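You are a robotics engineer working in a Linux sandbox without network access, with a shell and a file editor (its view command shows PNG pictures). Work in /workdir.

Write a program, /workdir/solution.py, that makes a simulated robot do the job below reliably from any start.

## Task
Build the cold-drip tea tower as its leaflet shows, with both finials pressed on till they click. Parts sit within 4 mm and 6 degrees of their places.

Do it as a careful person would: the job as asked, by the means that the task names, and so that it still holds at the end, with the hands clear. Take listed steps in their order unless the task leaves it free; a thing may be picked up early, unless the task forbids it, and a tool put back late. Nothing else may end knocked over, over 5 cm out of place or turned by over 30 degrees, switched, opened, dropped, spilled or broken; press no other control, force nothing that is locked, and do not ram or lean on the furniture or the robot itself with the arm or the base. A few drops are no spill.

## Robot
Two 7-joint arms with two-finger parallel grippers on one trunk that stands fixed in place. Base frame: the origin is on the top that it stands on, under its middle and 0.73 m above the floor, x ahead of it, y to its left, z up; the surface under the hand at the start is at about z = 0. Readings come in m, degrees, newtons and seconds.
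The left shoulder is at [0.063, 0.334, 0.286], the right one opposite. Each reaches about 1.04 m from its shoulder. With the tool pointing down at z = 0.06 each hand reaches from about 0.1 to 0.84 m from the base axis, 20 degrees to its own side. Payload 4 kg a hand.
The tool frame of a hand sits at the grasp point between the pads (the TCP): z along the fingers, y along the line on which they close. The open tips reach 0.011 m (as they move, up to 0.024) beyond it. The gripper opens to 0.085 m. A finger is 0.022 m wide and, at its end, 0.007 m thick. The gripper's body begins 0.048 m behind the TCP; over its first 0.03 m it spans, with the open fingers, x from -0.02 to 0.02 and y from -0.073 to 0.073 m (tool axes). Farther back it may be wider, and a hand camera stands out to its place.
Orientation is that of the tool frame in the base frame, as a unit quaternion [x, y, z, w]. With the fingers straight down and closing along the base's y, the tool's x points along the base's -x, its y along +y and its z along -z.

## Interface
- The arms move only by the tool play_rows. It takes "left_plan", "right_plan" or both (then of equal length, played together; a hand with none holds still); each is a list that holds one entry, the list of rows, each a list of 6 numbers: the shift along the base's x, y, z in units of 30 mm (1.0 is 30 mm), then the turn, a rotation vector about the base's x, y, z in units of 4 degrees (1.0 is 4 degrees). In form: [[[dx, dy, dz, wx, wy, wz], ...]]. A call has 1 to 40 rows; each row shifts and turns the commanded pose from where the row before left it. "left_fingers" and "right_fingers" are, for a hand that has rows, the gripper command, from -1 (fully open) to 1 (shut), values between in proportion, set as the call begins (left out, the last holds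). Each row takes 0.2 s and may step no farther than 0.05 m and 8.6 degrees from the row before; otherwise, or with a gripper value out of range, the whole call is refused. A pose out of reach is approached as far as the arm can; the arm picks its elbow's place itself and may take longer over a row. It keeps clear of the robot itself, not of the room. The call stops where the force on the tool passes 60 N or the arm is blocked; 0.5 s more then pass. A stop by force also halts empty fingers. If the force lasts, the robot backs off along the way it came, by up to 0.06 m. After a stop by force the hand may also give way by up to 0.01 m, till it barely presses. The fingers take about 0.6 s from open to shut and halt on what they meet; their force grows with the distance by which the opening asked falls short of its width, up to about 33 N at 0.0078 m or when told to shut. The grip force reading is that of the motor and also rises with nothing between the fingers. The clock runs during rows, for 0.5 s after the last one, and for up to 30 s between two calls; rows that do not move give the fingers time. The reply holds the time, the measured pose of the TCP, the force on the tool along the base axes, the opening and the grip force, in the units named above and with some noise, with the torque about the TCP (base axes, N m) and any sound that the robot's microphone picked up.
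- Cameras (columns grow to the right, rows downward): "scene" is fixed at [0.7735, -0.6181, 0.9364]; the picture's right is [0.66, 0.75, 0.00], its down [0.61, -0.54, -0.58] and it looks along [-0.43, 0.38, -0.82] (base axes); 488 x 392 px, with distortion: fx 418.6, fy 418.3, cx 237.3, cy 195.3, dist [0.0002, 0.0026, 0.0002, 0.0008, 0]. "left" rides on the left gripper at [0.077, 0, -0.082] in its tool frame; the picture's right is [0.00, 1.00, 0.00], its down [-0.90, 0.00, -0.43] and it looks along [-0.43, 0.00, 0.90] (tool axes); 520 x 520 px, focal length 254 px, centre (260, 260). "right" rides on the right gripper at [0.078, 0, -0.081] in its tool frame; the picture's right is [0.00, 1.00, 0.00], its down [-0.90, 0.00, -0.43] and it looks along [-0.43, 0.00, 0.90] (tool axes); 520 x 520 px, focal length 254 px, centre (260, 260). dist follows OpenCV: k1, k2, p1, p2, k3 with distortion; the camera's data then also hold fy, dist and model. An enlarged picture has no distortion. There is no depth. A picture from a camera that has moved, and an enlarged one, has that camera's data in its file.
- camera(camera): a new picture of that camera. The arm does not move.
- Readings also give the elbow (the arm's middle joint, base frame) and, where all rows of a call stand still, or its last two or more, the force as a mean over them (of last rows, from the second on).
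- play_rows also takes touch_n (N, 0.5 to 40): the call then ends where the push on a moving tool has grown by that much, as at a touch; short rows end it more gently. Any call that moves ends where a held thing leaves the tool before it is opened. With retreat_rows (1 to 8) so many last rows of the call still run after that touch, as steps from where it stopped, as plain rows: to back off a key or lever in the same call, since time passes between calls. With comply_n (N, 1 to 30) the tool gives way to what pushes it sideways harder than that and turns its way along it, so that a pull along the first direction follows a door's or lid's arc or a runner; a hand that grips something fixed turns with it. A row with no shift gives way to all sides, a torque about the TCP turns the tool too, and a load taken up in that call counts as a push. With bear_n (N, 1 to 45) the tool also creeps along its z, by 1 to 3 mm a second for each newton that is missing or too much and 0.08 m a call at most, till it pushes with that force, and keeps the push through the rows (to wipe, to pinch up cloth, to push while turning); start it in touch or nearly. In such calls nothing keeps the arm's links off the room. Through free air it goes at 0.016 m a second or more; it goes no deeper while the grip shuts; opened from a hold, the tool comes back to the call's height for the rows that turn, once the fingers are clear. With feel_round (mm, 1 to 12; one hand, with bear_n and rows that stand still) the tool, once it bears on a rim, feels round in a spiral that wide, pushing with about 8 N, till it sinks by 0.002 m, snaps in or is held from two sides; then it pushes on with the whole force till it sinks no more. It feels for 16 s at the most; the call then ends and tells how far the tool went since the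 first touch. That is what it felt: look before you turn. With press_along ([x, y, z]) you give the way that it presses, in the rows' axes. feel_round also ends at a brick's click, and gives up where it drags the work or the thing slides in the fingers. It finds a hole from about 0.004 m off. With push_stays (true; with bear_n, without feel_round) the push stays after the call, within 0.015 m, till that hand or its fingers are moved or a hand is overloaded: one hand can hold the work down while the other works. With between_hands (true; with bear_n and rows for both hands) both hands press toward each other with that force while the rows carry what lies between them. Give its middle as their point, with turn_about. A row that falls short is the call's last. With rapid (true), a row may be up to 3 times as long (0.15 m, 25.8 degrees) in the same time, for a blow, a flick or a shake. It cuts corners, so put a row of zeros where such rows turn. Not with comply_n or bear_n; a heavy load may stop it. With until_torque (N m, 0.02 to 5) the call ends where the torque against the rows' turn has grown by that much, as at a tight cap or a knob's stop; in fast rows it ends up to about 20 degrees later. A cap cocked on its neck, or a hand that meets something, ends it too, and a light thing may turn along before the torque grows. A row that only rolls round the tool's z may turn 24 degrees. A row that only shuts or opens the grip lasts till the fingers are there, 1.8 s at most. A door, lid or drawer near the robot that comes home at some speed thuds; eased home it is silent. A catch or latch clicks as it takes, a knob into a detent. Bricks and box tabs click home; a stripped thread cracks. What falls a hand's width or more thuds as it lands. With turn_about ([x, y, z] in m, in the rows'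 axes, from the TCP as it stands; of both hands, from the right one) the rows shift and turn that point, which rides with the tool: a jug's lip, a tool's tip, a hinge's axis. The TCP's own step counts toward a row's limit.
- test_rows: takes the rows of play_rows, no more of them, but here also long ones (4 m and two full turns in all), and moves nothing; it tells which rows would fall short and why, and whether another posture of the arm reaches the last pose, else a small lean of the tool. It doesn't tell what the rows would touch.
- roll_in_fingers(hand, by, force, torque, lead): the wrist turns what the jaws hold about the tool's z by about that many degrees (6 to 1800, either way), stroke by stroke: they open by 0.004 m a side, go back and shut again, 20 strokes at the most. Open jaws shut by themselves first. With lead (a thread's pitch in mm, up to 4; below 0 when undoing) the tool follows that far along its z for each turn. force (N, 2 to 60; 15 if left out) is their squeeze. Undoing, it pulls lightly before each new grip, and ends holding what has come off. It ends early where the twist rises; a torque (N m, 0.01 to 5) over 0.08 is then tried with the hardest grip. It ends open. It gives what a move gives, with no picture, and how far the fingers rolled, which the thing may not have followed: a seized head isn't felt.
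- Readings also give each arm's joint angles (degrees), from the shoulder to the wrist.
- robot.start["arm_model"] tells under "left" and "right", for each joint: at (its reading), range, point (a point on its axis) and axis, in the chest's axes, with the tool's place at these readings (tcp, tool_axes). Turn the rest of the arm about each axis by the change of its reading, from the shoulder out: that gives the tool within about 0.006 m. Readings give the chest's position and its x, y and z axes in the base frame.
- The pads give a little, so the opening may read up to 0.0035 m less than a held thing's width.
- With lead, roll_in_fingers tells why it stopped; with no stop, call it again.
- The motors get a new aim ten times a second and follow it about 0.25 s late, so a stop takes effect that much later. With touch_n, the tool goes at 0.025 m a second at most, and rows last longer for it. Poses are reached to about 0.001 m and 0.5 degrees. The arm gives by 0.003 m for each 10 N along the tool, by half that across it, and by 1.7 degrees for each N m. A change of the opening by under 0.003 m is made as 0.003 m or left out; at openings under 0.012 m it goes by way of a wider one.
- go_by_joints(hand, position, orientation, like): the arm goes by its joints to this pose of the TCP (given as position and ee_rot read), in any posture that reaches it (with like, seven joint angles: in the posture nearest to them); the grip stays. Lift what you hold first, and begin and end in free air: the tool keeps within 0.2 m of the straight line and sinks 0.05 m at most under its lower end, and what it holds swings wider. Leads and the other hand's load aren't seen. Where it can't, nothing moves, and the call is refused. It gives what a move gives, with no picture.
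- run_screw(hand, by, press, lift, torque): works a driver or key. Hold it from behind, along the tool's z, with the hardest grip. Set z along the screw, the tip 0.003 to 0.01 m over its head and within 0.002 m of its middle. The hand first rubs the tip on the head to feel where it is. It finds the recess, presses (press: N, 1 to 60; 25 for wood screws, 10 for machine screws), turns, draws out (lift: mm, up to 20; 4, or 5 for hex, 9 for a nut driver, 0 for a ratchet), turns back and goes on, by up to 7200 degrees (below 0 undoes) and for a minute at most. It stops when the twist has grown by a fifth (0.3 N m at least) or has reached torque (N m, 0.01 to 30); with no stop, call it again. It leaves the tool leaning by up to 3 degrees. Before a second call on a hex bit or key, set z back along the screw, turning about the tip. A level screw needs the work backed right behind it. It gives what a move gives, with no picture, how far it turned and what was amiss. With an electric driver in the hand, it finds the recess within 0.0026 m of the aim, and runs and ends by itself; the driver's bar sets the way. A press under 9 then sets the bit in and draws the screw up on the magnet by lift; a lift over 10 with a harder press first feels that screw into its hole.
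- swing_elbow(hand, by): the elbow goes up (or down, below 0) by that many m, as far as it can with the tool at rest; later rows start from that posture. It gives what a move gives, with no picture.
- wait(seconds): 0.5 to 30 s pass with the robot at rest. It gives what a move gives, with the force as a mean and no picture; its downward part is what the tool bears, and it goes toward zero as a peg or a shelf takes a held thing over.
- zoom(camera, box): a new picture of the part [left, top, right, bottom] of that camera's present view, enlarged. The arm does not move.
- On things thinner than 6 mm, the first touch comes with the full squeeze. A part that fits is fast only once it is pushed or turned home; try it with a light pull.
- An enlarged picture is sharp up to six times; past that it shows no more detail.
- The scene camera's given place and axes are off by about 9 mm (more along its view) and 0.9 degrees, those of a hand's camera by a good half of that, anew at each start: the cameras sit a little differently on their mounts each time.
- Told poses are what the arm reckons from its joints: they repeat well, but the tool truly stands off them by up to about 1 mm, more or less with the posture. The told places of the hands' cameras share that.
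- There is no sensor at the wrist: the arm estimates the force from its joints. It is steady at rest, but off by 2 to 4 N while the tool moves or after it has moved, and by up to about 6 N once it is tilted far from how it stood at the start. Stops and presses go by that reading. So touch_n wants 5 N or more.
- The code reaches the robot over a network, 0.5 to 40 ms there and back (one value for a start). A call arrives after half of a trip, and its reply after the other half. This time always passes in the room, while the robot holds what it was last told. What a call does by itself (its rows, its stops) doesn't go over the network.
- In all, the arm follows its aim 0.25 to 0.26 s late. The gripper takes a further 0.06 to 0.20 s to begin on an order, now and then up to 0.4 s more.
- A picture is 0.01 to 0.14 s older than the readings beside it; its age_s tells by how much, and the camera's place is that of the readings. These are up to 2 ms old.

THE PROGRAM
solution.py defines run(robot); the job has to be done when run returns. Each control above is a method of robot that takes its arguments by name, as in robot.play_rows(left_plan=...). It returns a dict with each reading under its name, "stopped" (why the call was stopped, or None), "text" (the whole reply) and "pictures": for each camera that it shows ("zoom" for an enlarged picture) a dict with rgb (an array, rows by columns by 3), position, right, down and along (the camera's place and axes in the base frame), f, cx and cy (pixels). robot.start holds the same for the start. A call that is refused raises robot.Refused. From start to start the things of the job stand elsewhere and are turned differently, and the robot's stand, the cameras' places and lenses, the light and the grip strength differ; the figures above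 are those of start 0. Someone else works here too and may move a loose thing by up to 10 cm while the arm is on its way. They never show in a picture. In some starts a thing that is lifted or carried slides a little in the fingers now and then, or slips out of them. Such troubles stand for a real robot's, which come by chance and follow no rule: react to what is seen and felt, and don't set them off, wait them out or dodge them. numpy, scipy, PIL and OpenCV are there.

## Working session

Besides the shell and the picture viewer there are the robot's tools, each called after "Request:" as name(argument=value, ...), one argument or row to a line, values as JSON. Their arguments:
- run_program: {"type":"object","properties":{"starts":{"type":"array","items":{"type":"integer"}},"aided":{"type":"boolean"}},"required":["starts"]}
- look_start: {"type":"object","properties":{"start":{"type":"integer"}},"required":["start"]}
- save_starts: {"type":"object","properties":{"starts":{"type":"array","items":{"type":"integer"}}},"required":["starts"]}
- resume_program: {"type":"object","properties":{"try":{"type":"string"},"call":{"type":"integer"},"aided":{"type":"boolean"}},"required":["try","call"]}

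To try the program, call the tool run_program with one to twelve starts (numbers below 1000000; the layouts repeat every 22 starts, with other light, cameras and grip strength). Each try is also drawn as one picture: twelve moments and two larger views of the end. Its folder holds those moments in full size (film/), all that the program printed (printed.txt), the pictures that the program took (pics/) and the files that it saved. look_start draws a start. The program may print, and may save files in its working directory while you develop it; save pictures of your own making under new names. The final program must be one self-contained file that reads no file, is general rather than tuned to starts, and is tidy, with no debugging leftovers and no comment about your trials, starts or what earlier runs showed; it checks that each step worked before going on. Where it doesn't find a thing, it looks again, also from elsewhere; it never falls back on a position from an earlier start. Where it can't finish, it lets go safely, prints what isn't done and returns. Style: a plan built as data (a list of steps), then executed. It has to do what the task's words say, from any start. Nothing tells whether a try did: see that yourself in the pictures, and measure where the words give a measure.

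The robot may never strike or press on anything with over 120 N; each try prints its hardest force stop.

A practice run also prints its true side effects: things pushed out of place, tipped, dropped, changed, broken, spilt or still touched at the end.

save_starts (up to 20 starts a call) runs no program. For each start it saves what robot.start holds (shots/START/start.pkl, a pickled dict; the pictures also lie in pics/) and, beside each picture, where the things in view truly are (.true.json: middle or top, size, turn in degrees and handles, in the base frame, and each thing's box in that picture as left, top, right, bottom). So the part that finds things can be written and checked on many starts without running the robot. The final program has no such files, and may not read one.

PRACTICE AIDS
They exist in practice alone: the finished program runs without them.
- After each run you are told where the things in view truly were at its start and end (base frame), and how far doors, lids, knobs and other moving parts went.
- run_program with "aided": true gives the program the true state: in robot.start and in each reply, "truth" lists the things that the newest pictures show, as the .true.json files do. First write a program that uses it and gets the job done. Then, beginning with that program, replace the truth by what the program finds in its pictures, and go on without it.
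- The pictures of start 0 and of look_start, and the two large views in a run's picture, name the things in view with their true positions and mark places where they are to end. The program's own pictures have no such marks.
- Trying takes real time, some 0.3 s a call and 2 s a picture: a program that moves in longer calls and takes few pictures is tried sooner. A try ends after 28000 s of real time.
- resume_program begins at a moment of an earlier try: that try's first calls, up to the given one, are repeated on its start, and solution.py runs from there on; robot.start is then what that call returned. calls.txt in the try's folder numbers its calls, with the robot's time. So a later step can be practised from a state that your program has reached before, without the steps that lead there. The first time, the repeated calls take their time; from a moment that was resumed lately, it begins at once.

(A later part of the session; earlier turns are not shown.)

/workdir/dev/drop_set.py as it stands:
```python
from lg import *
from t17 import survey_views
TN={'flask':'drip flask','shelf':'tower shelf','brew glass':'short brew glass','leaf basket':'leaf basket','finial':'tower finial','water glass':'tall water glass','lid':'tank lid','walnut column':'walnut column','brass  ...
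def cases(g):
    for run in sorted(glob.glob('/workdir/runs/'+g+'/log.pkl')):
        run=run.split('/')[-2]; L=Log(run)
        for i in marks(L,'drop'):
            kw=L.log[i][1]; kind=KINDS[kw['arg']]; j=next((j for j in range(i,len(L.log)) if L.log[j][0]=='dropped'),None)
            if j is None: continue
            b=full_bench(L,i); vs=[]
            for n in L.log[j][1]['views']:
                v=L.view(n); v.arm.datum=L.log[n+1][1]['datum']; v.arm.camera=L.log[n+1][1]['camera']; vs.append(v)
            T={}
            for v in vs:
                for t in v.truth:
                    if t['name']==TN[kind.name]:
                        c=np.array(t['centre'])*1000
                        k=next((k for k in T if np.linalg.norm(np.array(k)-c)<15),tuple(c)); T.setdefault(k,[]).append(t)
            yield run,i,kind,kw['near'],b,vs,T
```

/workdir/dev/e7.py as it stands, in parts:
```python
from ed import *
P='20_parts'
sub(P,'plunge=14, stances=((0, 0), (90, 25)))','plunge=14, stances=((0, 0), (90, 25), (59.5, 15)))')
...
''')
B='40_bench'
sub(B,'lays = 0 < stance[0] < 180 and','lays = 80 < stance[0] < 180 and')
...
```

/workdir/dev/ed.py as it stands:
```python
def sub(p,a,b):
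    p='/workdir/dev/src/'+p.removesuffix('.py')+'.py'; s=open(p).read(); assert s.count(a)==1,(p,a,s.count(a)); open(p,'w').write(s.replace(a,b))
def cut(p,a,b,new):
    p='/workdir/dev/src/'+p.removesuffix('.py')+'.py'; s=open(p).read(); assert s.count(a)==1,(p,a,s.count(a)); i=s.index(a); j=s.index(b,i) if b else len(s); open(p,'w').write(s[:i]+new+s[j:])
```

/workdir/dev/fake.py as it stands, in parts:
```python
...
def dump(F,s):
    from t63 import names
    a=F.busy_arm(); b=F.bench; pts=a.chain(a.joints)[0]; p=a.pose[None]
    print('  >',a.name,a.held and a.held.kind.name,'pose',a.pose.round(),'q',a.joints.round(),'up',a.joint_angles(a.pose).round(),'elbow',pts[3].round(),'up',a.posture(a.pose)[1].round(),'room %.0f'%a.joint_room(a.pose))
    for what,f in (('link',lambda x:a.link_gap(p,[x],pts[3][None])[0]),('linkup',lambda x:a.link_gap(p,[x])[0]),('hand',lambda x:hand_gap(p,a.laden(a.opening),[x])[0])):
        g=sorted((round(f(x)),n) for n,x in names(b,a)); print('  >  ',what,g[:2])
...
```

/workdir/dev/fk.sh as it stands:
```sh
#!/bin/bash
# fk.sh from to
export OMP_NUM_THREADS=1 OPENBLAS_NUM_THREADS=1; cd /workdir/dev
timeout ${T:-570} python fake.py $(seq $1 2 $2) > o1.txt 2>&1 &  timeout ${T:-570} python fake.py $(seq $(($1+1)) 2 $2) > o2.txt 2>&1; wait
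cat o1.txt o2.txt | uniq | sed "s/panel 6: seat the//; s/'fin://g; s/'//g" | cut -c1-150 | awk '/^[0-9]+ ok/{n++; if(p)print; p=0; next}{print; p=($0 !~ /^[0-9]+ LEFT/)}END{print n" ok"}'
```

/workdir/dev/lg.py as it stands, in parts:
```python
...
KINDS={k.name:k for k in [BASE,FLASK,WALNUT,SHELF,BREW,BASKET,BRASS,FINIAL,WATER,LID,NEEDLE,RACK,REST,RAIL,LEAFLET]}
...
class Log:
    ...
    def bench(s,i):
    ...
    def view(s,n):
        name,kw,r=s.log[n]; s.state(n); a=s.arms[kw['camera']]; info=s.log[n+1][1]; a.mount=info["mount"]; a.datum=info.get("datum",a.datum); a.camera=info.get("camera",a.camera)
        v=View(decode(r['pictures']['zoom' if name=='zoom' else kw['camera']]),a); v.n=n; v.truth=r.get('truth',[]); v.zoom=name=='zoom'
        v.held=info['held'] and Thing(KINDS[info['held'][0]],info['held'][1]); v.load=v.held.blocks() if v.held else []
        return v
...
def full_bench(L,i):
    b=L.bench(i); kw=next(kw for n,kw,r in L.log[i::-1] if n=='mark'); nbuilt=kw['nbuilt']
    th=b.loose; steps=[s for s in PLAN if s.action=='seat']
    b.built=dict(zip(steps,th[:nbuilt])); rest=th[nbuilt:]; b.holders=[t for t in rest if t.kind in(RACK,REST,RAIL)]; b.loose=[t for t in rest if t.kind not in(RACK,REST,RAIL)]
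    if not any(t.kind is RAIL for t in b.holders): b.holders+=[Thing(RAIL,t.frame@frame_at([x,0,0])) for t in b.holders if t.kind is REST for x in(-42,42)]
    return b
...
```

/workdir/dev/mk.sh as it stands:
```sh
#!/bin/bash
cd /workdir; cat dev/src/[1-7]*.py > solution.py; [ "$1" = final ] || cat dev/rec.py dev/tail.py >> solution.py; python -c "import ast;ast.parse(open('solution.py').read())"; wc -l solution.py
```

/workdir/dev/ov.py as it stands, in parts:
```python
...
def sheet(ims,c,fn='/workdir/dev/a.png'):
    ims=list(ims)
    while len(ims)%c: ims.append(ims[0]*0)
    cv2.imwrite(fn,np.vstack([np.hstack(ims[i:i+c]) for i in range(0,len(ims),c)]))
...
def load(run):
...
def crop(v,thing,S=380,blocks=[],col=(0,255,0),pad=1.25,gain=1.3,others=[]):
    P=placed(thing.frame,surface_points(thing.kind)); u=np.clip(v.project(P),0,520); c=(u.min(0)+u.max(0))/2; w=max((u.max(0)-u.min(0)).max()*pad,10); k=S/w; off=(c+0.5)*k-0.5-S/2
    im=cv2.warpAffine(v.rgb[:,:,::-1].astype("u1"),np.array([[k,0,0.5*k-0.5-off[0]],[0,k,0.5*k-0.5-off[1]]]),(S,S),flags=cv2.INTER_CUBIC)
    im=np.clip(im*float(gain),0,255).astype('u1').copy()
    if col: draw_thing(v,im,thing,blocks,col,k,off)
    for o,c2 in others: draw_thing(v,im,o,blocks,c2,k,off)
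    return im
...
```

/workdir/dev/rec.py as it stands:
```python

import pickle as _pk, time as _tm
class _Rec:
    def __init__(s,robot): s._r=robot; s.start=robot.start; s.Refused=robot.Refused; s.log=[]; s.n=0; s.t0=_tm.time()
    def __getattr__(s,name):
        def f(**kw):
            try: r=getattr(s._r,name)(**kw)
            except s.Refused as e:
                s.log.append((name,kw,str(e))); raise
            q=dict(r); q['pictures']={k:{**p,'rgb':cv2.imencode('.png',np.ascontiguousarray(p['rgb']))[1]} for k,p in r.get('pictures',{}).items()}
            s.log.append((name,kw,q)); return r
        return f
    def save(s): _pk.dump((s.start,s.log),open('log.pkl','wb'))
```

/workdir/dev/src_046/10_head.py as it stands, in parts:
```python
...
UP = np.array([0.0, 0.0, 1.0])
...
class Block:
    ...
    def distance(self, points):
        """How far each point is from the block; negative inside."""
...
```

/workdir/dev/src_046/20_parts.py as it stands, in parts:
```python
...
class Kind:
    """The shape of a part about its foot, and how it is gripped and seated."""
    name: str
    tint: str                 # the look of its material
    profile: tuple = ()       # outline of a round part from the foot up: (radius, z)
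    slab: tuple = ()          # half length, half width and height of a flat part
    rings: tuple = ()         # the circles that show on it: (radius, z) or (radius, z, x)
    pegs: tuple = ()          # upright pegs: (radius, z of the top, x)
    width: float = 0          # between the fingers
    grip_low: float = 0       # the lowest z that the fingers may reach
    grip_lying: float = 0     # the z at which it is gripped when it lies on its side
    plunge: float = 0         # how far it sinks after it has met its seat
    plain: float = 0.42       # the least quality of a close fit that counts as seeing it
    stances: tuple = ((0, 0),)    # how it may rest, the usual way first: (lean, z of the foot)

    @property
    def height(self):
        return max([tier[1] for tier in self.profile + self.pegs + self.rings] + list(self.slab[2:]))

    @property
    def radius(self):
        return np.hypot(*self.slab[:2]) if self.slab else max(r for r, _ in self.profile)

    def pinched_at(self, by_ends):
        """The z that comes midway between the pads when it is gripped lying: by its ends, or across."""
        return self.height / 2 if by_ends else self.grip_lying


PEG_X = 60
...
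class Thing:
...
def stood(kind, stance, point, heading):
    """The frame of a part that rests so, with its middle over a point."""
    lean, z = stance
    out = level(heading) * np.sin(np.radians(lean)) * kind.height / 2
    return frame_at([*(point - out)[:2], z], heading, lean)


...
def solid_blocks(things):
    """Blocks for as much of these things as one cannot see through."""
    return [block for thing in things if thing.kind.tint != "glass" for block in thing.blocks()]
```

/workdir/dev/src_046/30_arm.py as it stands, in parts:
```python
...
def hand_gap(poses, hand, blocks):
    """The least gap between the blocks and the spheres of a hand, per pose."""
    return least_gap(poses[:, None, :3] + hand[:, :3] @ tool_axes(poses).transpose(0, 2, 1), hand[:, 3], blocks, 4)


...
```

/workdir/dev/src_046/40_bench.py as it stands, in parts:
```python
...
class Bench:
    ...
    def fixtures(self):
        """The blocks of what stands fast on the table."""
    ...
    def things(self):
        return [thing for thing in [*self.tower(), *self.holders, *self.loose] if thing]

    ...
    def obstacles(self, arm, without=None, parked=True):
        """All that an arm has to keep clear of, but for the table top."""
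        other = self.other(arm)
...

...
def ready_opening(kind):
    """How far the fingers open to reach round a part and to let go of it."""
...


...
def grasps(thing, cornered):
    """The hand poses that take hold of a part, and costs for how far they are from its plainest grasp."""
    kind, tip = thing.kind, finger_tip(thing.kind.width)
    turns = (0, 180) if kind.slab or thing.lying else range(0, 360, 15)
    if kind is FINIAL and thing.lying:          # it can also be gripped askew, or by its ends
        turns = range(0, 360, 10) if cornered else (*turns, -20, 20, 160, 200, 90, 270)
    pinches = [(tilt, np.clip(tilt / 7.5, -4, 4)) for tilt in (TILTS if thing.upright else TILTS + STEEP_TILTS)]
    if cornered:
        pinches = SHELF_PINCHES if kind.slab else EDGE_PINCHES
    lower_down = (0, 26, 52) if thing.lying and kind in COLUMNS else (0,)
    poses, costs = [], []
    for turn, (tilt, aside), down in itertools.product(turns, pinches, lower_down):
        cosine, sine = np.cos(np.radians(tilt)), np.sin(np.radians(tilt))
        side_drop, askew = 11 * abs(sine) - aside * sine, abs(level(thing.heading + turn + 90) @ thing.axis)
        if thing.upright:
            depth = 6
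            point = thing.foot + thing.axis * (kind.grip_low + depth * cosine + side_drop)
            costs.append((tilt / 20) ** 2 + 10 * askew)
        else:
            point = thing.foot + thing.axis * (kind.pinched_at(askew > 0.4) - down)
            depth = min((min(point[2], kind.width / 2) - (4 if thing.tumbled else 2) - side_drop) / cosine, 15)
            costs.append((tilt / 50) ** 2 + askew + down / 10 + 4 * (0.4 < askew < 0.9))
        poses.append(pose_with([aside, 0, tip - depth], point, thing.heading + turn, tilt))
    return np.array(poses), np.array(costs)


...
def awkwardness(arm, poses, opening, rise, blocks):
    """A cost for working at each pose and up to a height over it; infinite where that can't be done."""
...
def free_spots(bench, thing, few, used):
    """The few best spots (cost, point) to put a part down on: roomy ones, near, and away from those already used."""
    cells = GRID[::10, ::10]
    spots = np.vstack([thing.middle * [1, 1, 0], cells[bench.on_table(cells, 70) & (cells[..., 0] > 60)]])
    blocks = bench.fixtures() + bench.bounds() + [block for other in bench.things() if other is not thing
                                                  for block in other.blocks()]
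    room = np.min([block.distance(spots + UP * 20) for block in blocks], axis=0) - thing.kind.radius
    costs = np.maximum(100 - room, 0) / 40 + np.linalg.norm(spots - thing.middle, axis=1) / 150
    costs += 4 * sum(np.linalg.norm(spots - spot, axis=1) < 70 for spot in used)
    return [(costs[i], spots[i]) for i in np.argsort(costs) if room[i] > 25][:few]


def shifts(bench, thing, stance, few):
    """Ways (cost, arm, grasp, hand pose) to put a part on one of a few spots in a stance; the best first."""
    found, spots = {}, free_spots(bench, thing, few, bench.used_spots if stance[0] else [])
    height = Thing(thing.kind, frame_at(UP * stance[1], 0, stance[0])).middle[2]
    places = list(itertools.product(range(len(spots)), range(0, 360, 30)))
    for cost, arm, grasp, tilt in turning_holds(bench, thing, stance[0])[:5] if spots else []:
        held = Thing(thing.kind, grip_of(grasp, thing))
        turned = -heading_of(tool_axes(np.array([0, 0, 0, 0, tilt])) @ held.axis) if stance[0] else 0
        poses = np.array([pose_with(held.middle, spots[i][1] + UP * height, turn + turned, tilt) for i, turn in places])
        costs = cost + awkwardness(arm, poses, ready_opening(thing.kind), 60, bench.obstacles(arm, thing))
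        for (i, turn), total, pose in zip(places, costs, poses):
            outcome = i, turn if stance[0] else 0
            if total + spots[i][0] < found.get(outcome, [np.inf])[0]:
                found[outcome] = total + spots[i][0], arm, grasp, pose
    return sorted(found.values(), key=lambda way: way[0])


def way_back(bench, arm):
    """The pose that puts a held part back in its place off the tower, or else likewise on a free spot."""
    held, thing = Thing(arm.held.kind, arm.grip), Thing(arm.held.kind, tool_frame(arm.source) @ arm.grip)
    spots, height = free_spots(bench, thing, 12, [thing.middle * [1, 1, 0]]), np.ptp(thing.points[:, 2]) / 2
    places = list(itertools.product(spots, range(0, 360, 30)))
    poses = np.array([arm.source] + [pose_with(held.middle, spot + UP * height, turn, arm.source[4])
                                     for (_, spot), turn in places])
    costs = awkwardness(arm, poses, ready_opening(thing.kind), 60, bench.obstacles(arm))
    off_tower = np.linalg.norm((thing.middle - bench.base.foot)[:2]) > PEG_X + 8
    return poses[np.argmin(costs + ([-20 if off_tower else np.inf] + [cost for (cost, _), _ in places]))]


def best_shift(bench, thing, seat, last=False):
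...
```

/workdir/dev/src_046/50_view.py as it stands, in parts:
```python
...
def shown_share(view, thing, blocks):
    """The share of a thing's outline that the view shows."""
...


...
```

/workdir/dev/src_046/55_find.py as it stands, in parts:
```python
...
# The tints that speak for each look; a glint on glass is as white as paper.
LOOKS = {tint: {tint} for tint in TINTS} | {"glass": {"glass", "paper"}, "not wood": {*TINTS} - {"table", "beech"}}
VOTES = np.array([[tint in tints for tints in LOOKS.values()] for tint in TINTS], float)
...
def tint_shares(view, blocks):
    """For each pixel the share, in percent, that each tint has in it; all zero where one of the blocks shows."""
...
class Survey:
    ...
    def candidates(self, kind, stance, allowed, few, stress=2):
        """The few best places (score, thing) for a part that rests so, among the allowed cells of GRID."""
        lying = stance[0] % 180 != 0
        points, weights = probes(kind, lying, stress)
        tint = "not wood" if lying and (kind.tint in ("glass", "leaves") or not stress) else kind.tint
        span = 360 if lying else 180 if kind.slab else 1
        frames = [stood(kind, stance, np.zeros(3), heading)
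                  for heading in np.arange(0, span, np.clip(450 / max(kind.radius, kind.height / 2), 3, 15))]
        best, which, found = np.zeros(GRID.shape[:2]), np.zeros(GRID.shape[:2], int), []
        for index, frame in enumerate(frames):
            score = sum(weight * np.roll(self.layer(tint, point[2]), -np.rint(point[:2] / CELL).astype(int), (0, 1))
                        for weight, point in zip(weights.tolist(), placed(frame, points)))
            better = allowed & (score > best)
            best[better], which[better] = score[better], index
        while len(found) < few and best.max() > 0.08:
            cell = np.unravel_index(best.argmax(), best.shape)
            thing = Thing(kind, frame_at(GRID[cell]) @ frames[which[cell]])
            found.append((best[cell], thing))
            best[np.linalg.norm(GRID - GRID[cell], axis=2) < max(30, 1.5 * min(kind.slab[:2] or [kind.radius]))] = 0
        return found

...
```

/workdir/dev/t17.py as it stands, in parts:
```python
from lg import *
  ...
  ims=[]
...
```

```bash
cd /workdir/dev; cat > e10.py <<'EOF'
from ed import *
sub('20_parts','''    def pinched_at(self''','''    @property
    def girth(self):
        """Its radius where it is narrowest, seen from above."""
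        return self.slab[1] if self.slab else self.radius

    def pinched_at(self''')
sub('55_find','max(30, 1.5 * min(kind.slab[:2] or [kind.radius]))','max(30, 1.5 * min(kind.slab[:2] or [kind.radius]))')
sub('40_bench','''    room = np.min([block.distance(spots + UP * 20) for block in blocks], axis=0) - thing.kind.radius
    costs = np.maximum(100 - room, 0) / 40 + np.linalg.norm(spots - thing.middle, axis=1) / 150
''','''    room = np.min([block.distance(spots + UP * 20) for block in blocks], axis=0)
    costs = np.maximum(100 + thing.kind.radius - room, 0) / 40 + np.linalg.norm(spots - thing.middle, axis=1) / 150
''')
sub('40_bench','''if room[i] > 25][:few]
''','''if room[i] > 25 + thing.kind.girth][:few]


def crowding(held, poses, blocks):
    """A cost for putting a part, held so, down at each pose: infinite where it would come near to something."""
    return np.where(hand_gap(poses, np.pad(held.points, ((0, 0), (0, 1))), blocks) > 10, 0, np.inf)
''')
sub('40_bench','''        costs = cost + awkwardness(arm, poses, ready_opening(thing.kind), 60, bench.obstacles(arm, thing))
''','''        blocks = bench.obstacles(arm, thing)
        costs = cost + awkwardness(arm, poses, ready_opening(thing.kind), 60, blocks) + crowding(held, poses, blocks)
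''')
sub('40_bench','''    costs = awkwardness(arm, poses, ready_opening(thing.kind), 60, bench.obstacles(arm))
    off_tower = np.linalg.norm((thing.middle - bench.base.foot)[:2]) > PEG_X + 8
    return poses[np.argmin(costs + ([-20 if off_tower else np.inf] + [cost for (cost, _), _ in places]))]
''','''    costs = awkwardness(arm, poses, ready_opening(thing.kind), 60, bench.obstacles(arm))
    costs[0] += -20 if np.linalg.norm((thing.middle - bench.base.foot)[:2]) > PEG_X + 8 else np.inf
    costs[1:] += crowding(held, poses[1:], bench.obstacles(arm)) + [cost for (cost, _), _ in places]
    return poses[costs.argmin()]
''')
sub('40_bench','costs.append((tilt / 20) ** 2 + 10 * askew)','costs.append((tilt / 20) ** 2 + (aside / 50) ** 2 + 10 * askew)')
EOF
python e10.py; grep -n "slab\[:2\] or" src/*; ./mk.sh; export OMP_NUM_THREADS=1; python t80.py 045_start317:1719
```

```text
src/55_find.py:119:            best[np.linalg.norm(GRID - GRID[cell], axis=2) < max(30, 1.5 * min(kind.slab[:2] or [kind.radius]))] = 0
2297 solution.py
045_start317 shelf [ 428. -309.   16.] 17 True panel 6: seat the shelf
 way None
 shift (np.float64(17.0), 'left', array([ 366., -309.,   27.,   -1.,    0.]), array([480., -18.,  15., 270.,  -1.])) 1.4s
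```

```bash
cd /workdir/dev; python - <<'EOF'
from ed import *
sub('20_parts','return self.slab[1] if self.slab else self.radius','return min(self.slab[:2] or [self.radius])')
sub('55_find','max(30, 1.5 * min(kind.slab[:2] or [kind.radius]))','max(30, 1.5 * kind.girth)')
EOF
./mk.sh; sed -n 1,40p layouts.py; T=560 ./fk.sh 0 43
```

```text
2297 solution.py
import json,pickle,glob,numpy as np,time
src=''.join(open(f).read() for f in sorted(glob.glob('/workdir/dev/'+__import__('os').environ.get('SRC','src')+'/[1-7]*.py')))
exec(compile(src,'src','exec'))
NAMES={'tower base':BASE,'drip flask':FLASK,'walnut column':WALNUT,'brass column':BRASS,'tower shelf':SHELF,'short brew glass':BREW,'leaf basket':BASKET,'tall water glass':WATER,'tank lid':LID,'drip needle':NEEDLE,'tower finial':FINIAL}
def thing_of(t):
    k=NAMES[t['name']]; c=np.array(t['centre'])*1000.
    f=frame_at(c,t['yaw']+180,t['tilt']) if t['tilt']>30 else frame_at(c,t['yaw'])
    f[:3,3]=c-f[:3,2]*k.height/2
    return Thing(k,f)
def truth_of(s):
    th={}
    for c in ['scene','left','right']:
        for t in json.load(open(f'/workdir/shots/{s}/pics/000_{c}.true.json'))['things']:
            th[(t['name'],tuple(t['centre']))]=t
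    return list(th.values())
def holders_of(loose):
    n=[t for t in loose if t.kind is NEEDLE][0]; cols=[t for t in loose if t.kind in (WALNUT,BRASS)]
    h=heading_of(n.frame[:3,0]); c=n.foot*[1,1,0]-level(h)*73
    sh=[t for t in loose if t.kind is SHELF]
    return [Thing(RACK,frame_at(c,h)),Thing(REST,frame_at((sh[0].foot+sh[1].foot)/2*[1,1,0],heading_of(sh[0].frame[:3,0])))]
def bench_of(s):
    st=pickle.load(open(f'/workdir/shots/{s}/start.pkl','rb')); b=Bench([Arm('left',st),Arm('right',st)])
    T=truth_of(s); th=[thing_of(t) for t in T if t['name'] in NAMES]
    b.base=[t for t in th if t.kind is BASE][0]; b.loose=[t for t in th if t.kind is not BASE]; b.holders=holders_of(b.loose)
    a=0 if b.holders[0].foot[1]>0 else -45
    b.edge=frame_at(level(a+90)*390,a)
    for t in T:
        if t['name']=='leaflet':
            h=t['yaw']+90; b.leaflet=frame_at(np.array(t['centre'])*[1000,1000,0]-level(h)*96.5,h)
    return b
if __name__=='__main__':
  for s in range(22):
    b=bench_of(s); out=[]; t0=time.time()
    if s==3:
        for t in truth_of(s):
            if t['name']=='column rack': print(t,b.holders[0].foot)
        for t in b.loose:
            if t.kind in (WALNUT,BRASS,NEEDLE): print(t.kind.name,placed(np.linalg.inv(b.holders[0].frame),t.foot).round(1))
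    for st in PLAN:
        if st.action!='seat': continue
 finial (first): no clear path for the right hand
 finial (second): no clear path for the right hand
27 ok [r38>-47, r0>0, l44>-41] u22 s0 392s 46s
 finial (second): no clear path for the right hand
39 ok [l21>-62, r0>0, r44>-41] u20 s1 357s 42s
42 ok
```

```bash
cd /workdir/dev; cat o1.txt o2.txt | grep -E '^[0-9]+ ' | awk '{print $1,$2,$NF}' | tr '\n' ';'
```

```text
0 ok 25s;2 ok 19s;4 ok 26s;6 ok 26s;8 ok 33s;10 ok 26s;12 ok 31s;14 ok 29s;16 ok 25s;18 ok 21s;20 ok 28s;22 ok 21s;24 ok 29s;26 ok 29s;28 ok 30s;30 ok 29s;32 ok 18s;34 ok 30s;36 ok 16s;38 ok 29s;40 ok 29s;1 ok 30s;3 ok 21s;5 ok 39s;7 ok 24s;9 ok 17s;11 ok 23s;13 ok 24s;15 ok 19s;17 ok 21s;19 ok 50s;21 ok 27s;23 ok 36s;25 ok 24s;27 ok 46s;29 ok 18s;31 ok 16s;33 ok 23s;35 ok 16s;37 ok 19s;39 ok 42s;41 ok 19s;
```

```bash
cd /workdir/dev; export OMP_NUM_THREADS=1 OPENBLAS_NUM_THREADS=1; ls ../runs | cut -c1-3 | sort | uniq -c | tr '\n' ' '; wc -l new38a.txt; (timeout 570 python t38.py '02[4-6]*' > o1.txt 2>&1 & timeout 570 python t38.py '02[78]*' > o2.txt 2>&1; wait); cat o1.txt o2.txt > new38b.txt; diff <(sed 's/ [0-9.]*s$//' new38a.txt) <(sed 's/ [0-9.]*s$//' new38b.txt) | cut -c1-130
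```

```text
      1 002       1 004       1 005       1 006       1 007       1 008       1 009       1 010       1 011       3 012       2 013       1 014      11 015       2 016       2 017       6 018       2 019      12 020       6 021       6 022       6 023       6 024       4 025       4 026       6 027       4 028       6 029       3 030       2 031       8 032       8 033      12 034       1 035       1 036      12 037       1 038       1 039       1 040       1 041       1 042      12 043       1 044       6 045 123 new38a.txt
46c46
< _start26 922 brass column  tilt 90 | q 0.44 [3.  5.9 0. ] lean 90 
---
> _start26 922 brass column  tilt 90 | q 0.54 [13.8  6.5  0. ] lean 90 
108,109c108,109
< _start55 609 walnut column tilt 90 | q 0.66 [ 0.1 -0.3 -1.7] lean 90 T
< _start55 748 shelf         tilt 0 | q 0.61 [ 0.7 -0.5  0. ] lean 0 
---
> _start55 609 walnut column tilt 90 | q 0.66 [ 0.1 -0.3 -1.8] lean 90 T
> _start55 748 shelf         tilt 0 | q 0.60 [ 0.8 -0.5  0. ] lean 0 
112,123c112,123
< _start55 1082 brass column  tilt 27 | q 0.65 [ 0.1 -0.1 -1.8] lean 27 T
< _start55 1202 brass column  tilt 90 | q 0.51 [ 0.5 -0.2  0. ] lean 90 
< _start55 1251 brass column  tilt 90 | q 0.35 [7.8 1.7 9.5] lean 80 T
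< _start55 1300 brass column  tilt 90 | q 0.59 [ 0.2 -0.7  1.2] lean 89 T
< _start55 1349 brass column  tilt 90 | q 0.37 [ 7.5 -1.2  5.7] lean 84 T
< _start55 1398 brass column  tilt 90 | q 0.45 [ 6.8 -2.3  0. ] lean 90 
< _start55 1447 brass column  tilt 90 | q 0.34 [6.6 5.3 0. ] lean 90 
< _start55 1496 brass column  tilt 90 | q 0.57 [ 0.6 -0.4  1.1] lean 89 T
< _start55 1545 brass column  tilt 90 | q 0.46 [ 6.7 -2.3  0. ] lean 90 
< _start55 1593 brass column  tilt 90 | q 0.54 [ 0.9 -0.4  0.5] lean 89 T
< _start55 1642 brass column  tilt 90 | q 0.52 [-0.1 -2.4  1.3] lean 89 T
< _start55 1691 brass column  tilt 90 | q 0.59 [ 0.7 -0.1  0.9] lean 89 T
---
> _start55 1082 brass column  tilt 27 | q 0.66 [-0.  -0.3 -1.4] lean 27 T
> _start55 1202 brass column  tilt 90 | q 0.51 [ 0.4 -0.2  0. ] lean 90 
> _start55 1251 brass column  tilt 90 | q 0.60 [ 1.2 -0.3  0.8] lean 89 T
> _start55 1300 brass column  tilt 90 | q 0.61 [ 0.5  0.7 -0. ] lean 90 
> _start55 1349 brass column  tilt 90 | q 0.59 [ 0.5 -0.4 -0. ] lean 90 
> _start55 1398 brass column  tilt 90 | q 0.60 [0.9 0.2 0. ] lean 90 
> _start55 1447 brass column  tilt 90 | q 0.54 [-0.1  1.1  0. ] lean 90 
> _start55 1496 brass column  tilt 90 | q 0.51 [1.4 0.9 0. ] lean 90 
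> _start55 1545 brass column  tilt 90 | q 0.63 [0.6 0.1 0. ] lean 90 
> _start55 1593 brass column  tilt 90 | q 0.52 [ 1.3 -0.3  0. ] lean 90 
> _start55 1642 brass column  tilt 90 | q 0.65 [ 1.   0.1 -0. ] lean 90 
> _start55 1691 brass column  tilt 90 | q 0.62 [0.8 0.3 0. ] lean 90 
```

```bash
cd /workdir/dev; export OMP_NUM_THREADS=1 OPENBLAS_NUM_THREADS=1; grep -n "_start26" new38b.txt; ls ../runs | grep 'start26$'; python t38.py '025_start26' 922; python t38.py '045_start317' 1204 1143| grep -v cand;  python t38.py '02*_start26' 922 | tail -12
```

```text
39:_start26 144 flask         tilt 0 | q 0.40 [-0.7 -0.9  0. ] lean 0  4.2s
40:_start26 252 walnut column tilt 0 | q 0.57 [-0.3 -0.4 -0.5] lean 0  7.6s
41:_start26 372 walnut column tilt 0 | q 0.62 [-1.4  1.2 -3.5] lean 2 T 6.9s
42:_start26 551 brew glass    tilt 90 | q 0.44 [-2.4 -0.9  0. ] lean 90  4.7s
43:_start26 650 leaf basket   tilt 82 | q 0.55 [-1.4 -0.4 -0.1] lean 83  3.2s
44:_start26 749 brass column  tilt 0 | q 0.60 [-0.2 -0.   0. ] lean 0  9.0s
45:_start26 863 brass column  tilt 10 | q 0.63 [-1.   0.3 -1.1] lean 10 T 7.4s
46:_start26 922 brass column  tilt 90 | q 0.54 [13.8  6.5  0. ] lean 90  19.1s
015_start26
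018_start26
020_start26
021_start26
025_start26
026_start26
start317 1143 brass column  tilt 90 | q 0.47 [-4.1  5.9  0. ] lean 90  18.5s
start317 1204 brass column  tilt 90 | q 0.43 [ 4.5 -3.8  0. ] lean 90  20.7s
   cand brass column [ 536. -120.   59.] -> [ 538. -128.   59.] 0 0 q 0.48
   cand brass column [ 520. -236.   53.] -> [ 528. -229.   53.] 0 0 q 0.29
   cand brass column [ 536. -124.   53.] -> [ 538. -128.   53.] 0 0 q 0.49
   cand brass column [ 496. -216.    8.] -> [ 505. -205.    8.] 146 90 q 0.49
   cand brass column [ 524. -232.    8.] -> [ 512. -210.    8.] -34 90 q 0.53
   cand brass column [ 468. -196.    8.] -> [ 476. -213.    8.] 145 90 q 0.34
   cand brass column [ 560. -244.    8.] -> [ 560. -244.    8.] -12 90 q 0.00
   cand brass column [ 497. -217.    8.] -> [ 501. -210.   11.] 145 93 q 0.48
   cand brass column [ 499. -218.   11.] -> [ 495. -225.   16.] -35 87 q 0.43
   cand brass column [ 497. -216.    8.] -> [ 496. -218.    8.] 146 90 q 0.40
   cand brass column [ 497. -216.   10.] -> [ 493. -224.   14.] 146 85 q 0.41
_start26 922 brass column  tilt 90 | q 0.54 [13.8  6.5  0. ] lean 90  18.2s
```

View /workdir/dev/a.png

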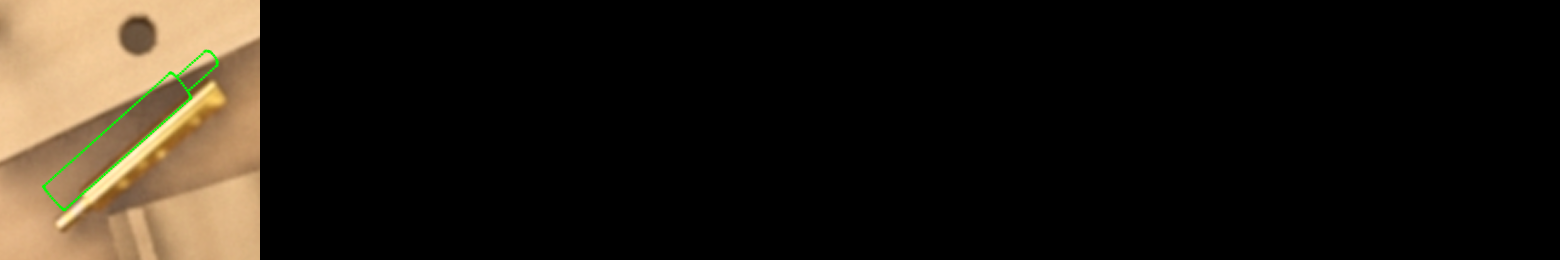

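```bash
cd /workdir/dev; cat rec.py | head -80; cat drop_set.py | head -40; grep -n "def crop" -A14 *.py | head -30
```

```text
import pickle as _pk, time as _tm
class _Rec:
    def __init__(s,robot): s._r=robot; s.start=robot.start; s.Refused=robot.Refused; s.log=[]; s.n=0; s.t0=_tm.time()
    def __getattr__(s,name):
        def f(**kw):
            try: r=getattr(s._r,name)(**kw)
            except s.Refused as e:
                s.log.append((name,kw,str(e))); raise
            q=dict(r); q['pictures']={k:{**p,'rgb':cv2.imencode('.png',np.ascontiguousarray(p['rgb']))[1]} for k,p in r.get('pictures',{}).items()}
            s.log.append((name,kw,q)); return r
        return f
    def save(s): _pk.dump((s.start,s.log),open('log.pkl','wb'))
from lg import *
from t17 import survey_views
TN={'flask':'drip flask','shelf':'tower shelf','brew glass':'short brew glass','leaf basket':'leaf basket','finial':'tower finial','water glass':'tall water glass','lid':'tank lid','walnut column':'walnut column','brass column':'brass column','drip needle':'drip needle'}
def cases(g):
    for run in sorted(glob.glob('/workdir/runs/'+g+'/log.pkl')):
        run=run.split('/')[-2]; L=Log(run)
        for i in marks(L,'drop'):
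            kw=L.log[i][1]; kind=KINDS[kw['arg']]; j=next((j for j in range(i,len(L.log)) if L.log[j][0]=='dropped'),None)
            if j is None: continue
            b=full_bench(L,i); vs=[]
            for n in L.log[j][1]['views']:
                v=L.view(n); v.arm.datum=L.log[n+1][1]['datum']; v.arm.camera=L.log[n+1][1]['camera']; vs.append(v)
            T={}
            for v in vs:
                for t in v.truth:
                    if t['name']==TN[kind.name]:
                        c=np.array(t['centre'])*1000
                        k=next((k for k in T if np.linalg.norm(np.array(k)-c)<15),tuple(c)); T.setdefault(k,[]).append(t)
            yield run,i,kind,kw['near'],b,vs,T
ov.py:50:def crop(v,thing,S=380,blocks=[],col=(0,255,0),pad=1.25,gain=1.3,others=[]):
ov.py-51-    P=placed(thing.frame,surface_points(thing.kind)); u=np.clip(v.project(P),0,520); c=(u.min(0)+u.max(0))/2; w=max((u.max(0)-u.min(0)).max()*pad,10); k=S/w; off=(c+0.5)*k-0.5-S/2
ov.py-52-    im=cv2.warpAffine(v.rgb[:,:,::-1].astype("u1"),np.array([[k,0,0.5*k-0.5-off[0]],[0,k,0.5*k-0.5-off[1]]]),(S,S),flags=cv2.INTER_CUBIC)
ov.py-53-    im=np.clip(im*float(gain),0,255).astype('u1').copy()
ov.py-54-    if col: draw_thing(v,im,thing,blocks,col,k,off)
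ov.py-55-    for o,c2 in others: draw_thing(v,im,o,blocks,c2,k,off)
ov.py-56-    return im
ov.py-57-np.set_printoptions(suppress=True,precision=2,linewidth=200)
```

```bash
cd /workdir/dev; export OMP_NUM_THREADS=1; cat > col_set.py <<'EOF'
# collect views of lying columns with truth -> cols.pkl
from lg import *
out=[]
for f in sorted(glob.glob('/workdir/runs/0[2-4]*/log.pkl')):
    run=f.split('/')[-2]
    if run<'021': continue
    L=Log(run); G={}
    for n,(name,kw,r) in enumerate(L.log):
        if name in('camera','zoom') and isinstance(r,dict) and n+1<len(L.log) and L.log[n+1][0]=='view':
            for t in r.get('truth',[]):
                if t['name'] in('walnut column','brass column') and 72<t['tilt']<108 and t['centre'][2]<0.03:
                    c=np.array(t['centre'])*1000
                    k=next((k for k in G if k[0]==t['name'] and np.linalg.norm(np.array(k[1])-c)<1.5),(t['name'],tuple(c)))
                    G.setdefault(k,[]).append((n,name,t))
    for k,v in G.items():
        if len(v)>=2: out.append((run,k[0],v)); print(run,k[0],np.round(k[1]),v[0][2]['yaw'],v[0][2]['tilt'],len(v),sum(x[1]=='zoom' for x in v),flush=True)
pickle.dump(out,open('cols.pkl','wb'))
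EOF
time python col_set.py
```

```text
025_start22 brass column [ 618. -330.   28.] 109.0 90 18 6
025_start22 brass column [ 594. -459.    8.] 65.0 90 11 3
025_start24 walnut column [ 335. 1134. -720.] -144.0 90 25 9
025_start24 walnut column [ 760.  507. -720.] 12.0 90 25 9
025_start26 walnut column [1061.  368. -720.] -50.0 90 25 9
025_start26 brass column [ 556. -231.   28.] -126.0 90 7 3
025_start26 brass column [ 552. -236.   28.] -120.0 90 11 3
025_start28 walnut column [ 577.  729. -720.] -175.0 90 26 10
025_start28 brass column [509. 247.  28.] 87.0 90 8 4
025_start28 brass column [589. 199.   8.] -85.0 90 11 3
025_start28 brass column [507. 259.  28.] -92.0 90 11 3
026_start22 walnut column [1257. -270. -720.] 122.0 90 13 0
026_start24 walnut column [ 380. -101.   10.] -60.0 90 5 4
026_start24 walnut column [141. 322.  10.] -53.0 90 11 5
026_start26 brass column [ 498. -216.    8.] -124.0 90 4 0
028_start46 walnut column [1324.  653. -720.] 120.0 90 110 9
028_start55 brass column [ 554. -424.    8.] -3.0 90 45 1
045_start317 brass column [ 474. -202.    8.] 75.0 90 25 14
045_start317 brass column [ 421. -188.    8.] 131.0 90 20 10
045_start317 brass column [ 420. -186.    8.] 132.0 90 9 7
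real	0m18.995s
user	0m10.539s
sys	0m3.526s
```

```bash
cd /workdir/dev; export OMP_NUM_THREADS=1; cat > t82.py <<'EOF'
from lg import *
C=[c for c in pickle.load(open('cols.pkl','rb')) if c[2][0][2]['centre'][2]>0]
S=[]; ims=[]
for run,name,v in C:
    L=Log(run); t=v[0][2]; kind=KINDS[name]; c=np.array(t['centre'])*1000
    th=Thing(kind,stood(kind,(90,c[2]),c,t['yaw']+90))
    vs=[]
    for n,nm,_ in v:
        w=L.view(n); b=full_bench(L,n)
        blocks=b.fixtures()+solid_blocks(o for o in b.things() if not(o.kind is kind and np.linalg.norm(o.middle-c)<60))
        if np.linalg.norm(w.eye-c)<480 and shown_share(w,th,blocks)>0.6 and not (w.held and w.held.kind is kind): vs.append((n,w.zoom))
    print(run,name,c.round(),t['yaw'],vs)
    S.append((run,name,c,t['yaw'],vs))
    for z in (False,True):
        for n,_ in [x for x in vs if x[1]==z][:1]:
            w=L.view(n); im=crop(w,th,S=260,gain=1.0,pad=1.3)
            sh=tint_shares(w,[]).astype(float); nw=(sh@VOTES)[...,list(LOOKS).index('not wood')]*2.55
            w.rgb=np.dstack([nw]*3).astype('u1'); ims+=[im,crop(w,th,S=260,gain=1,pad=1.3,col=None)]
pickle.dump(S,open('cols2.pkl','wb'))
sheet(ims,8)
EOF
python t82.py
```

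```text
025_start22 brass column [ 618. -330.   28.] 109.0 [(583, False), (586, False), (589, False), (592, False), (618, False), (621, False), (624, False), (627, False), (653, False), (656, False), (659, False), (662, False)]
025_start22 brass column [ 594. -459.    8.] 65.0 [(618, False), (621, False), (624, False), (627, False), (656, False), (659, False)]
025_start26 brass column [ 556. -231.   28.] -126.0 [(631, False), (634, False), (637, False), (640, False)]
025_start26 brass column [ 552. -236.   28.] -120.0 [(666, False), (669, False), (672, False), (675, False), (701, False), (704, False), (707, False), (710, False)]
025_start28 brass column [509. 247.  28.] 87.0 [(584, False), (587, False), (590, False), (593, False)]
025_start28 brass column [589. 199.   8.] -85.0 [(624, False), (627, False), (630, False), (633, False), (659, False), (662, False), (665, False), (668, False)]
025_start28 brass column [507. 259.  28.] -92.0 [(624, False), (627, False), (630, False), (633, False), (659, False), (662, False), (665, False), (668, False)]
026_start24 walnut column [ 380. -101.   10.] -60.0 [(422, True), (428, True), (432, False), (437, True), (442, True)]
026_start24 walnut column [141. 322.  10.] -53.0 [(945, False), (954, False), (967, False), (970, False), (973, False), (977, False)]
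026_start26 brass column [ 498. -216.    8.] -124.0 [(925, False), (928, False), (931, False), (934, False)]
028_start55 brass column [ 554. -424.    8.] -3.0 [(1204, False), (1207, False), (1210, False), (1213, False), (1253, False), (1256, False), (1259, False), (1262, False), (1302, False), (1305, False), (1308, False), (1311, False), (1351, False), (1354, False), (1357, False), (1360, False), (1400, False), (1403, False), (1406, False), (1409, False), (1449, False), (1452, False), (1455, False), (1458, False), (1498, False), (1501, False), (1504, False), (1507, False), (1547, False), (1550, False), (1553, False), (1556, False), (1595, False), (1598, False), (1601, False), (1604, False), (1644, False), (1647, False), (1650, False), (1653, False), (1693, False), (1696, False), (1699, False), (1702, False), (1741, True)]
045_start317 brass column [ 474. -202.    8.] 75.0 [(937, False), (940, False), (943, False), (946, False), (1049, True), (1054, False), (1058, True), (1063, True), (1071, False), (1075, False), (1078, False), (1081, False), (1116, True), (1121, False), (1125, True), (1130, True)]
045_start317 brass column [ 421. -188.    8.] 131.0 [(1145, False), (1148, False), (1151, False), (1154, False), (1197, True), (1206, False), (1209, False), (1212, False), (1215, False), (1261, True), (1271, True), (1280, True), (1290, True), (1295, False), (1298, True), (1303, True), (1497, True), (1502, False), (1505, True), (1510, True)]
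045_start317 brass column [ 420. -186.    8.] 132.0 [(1564, True), (1569, False), (1572, True), (1577, True), (1633, True), (1640, True), (1645, False), (1648, True), (1653, True)]
```

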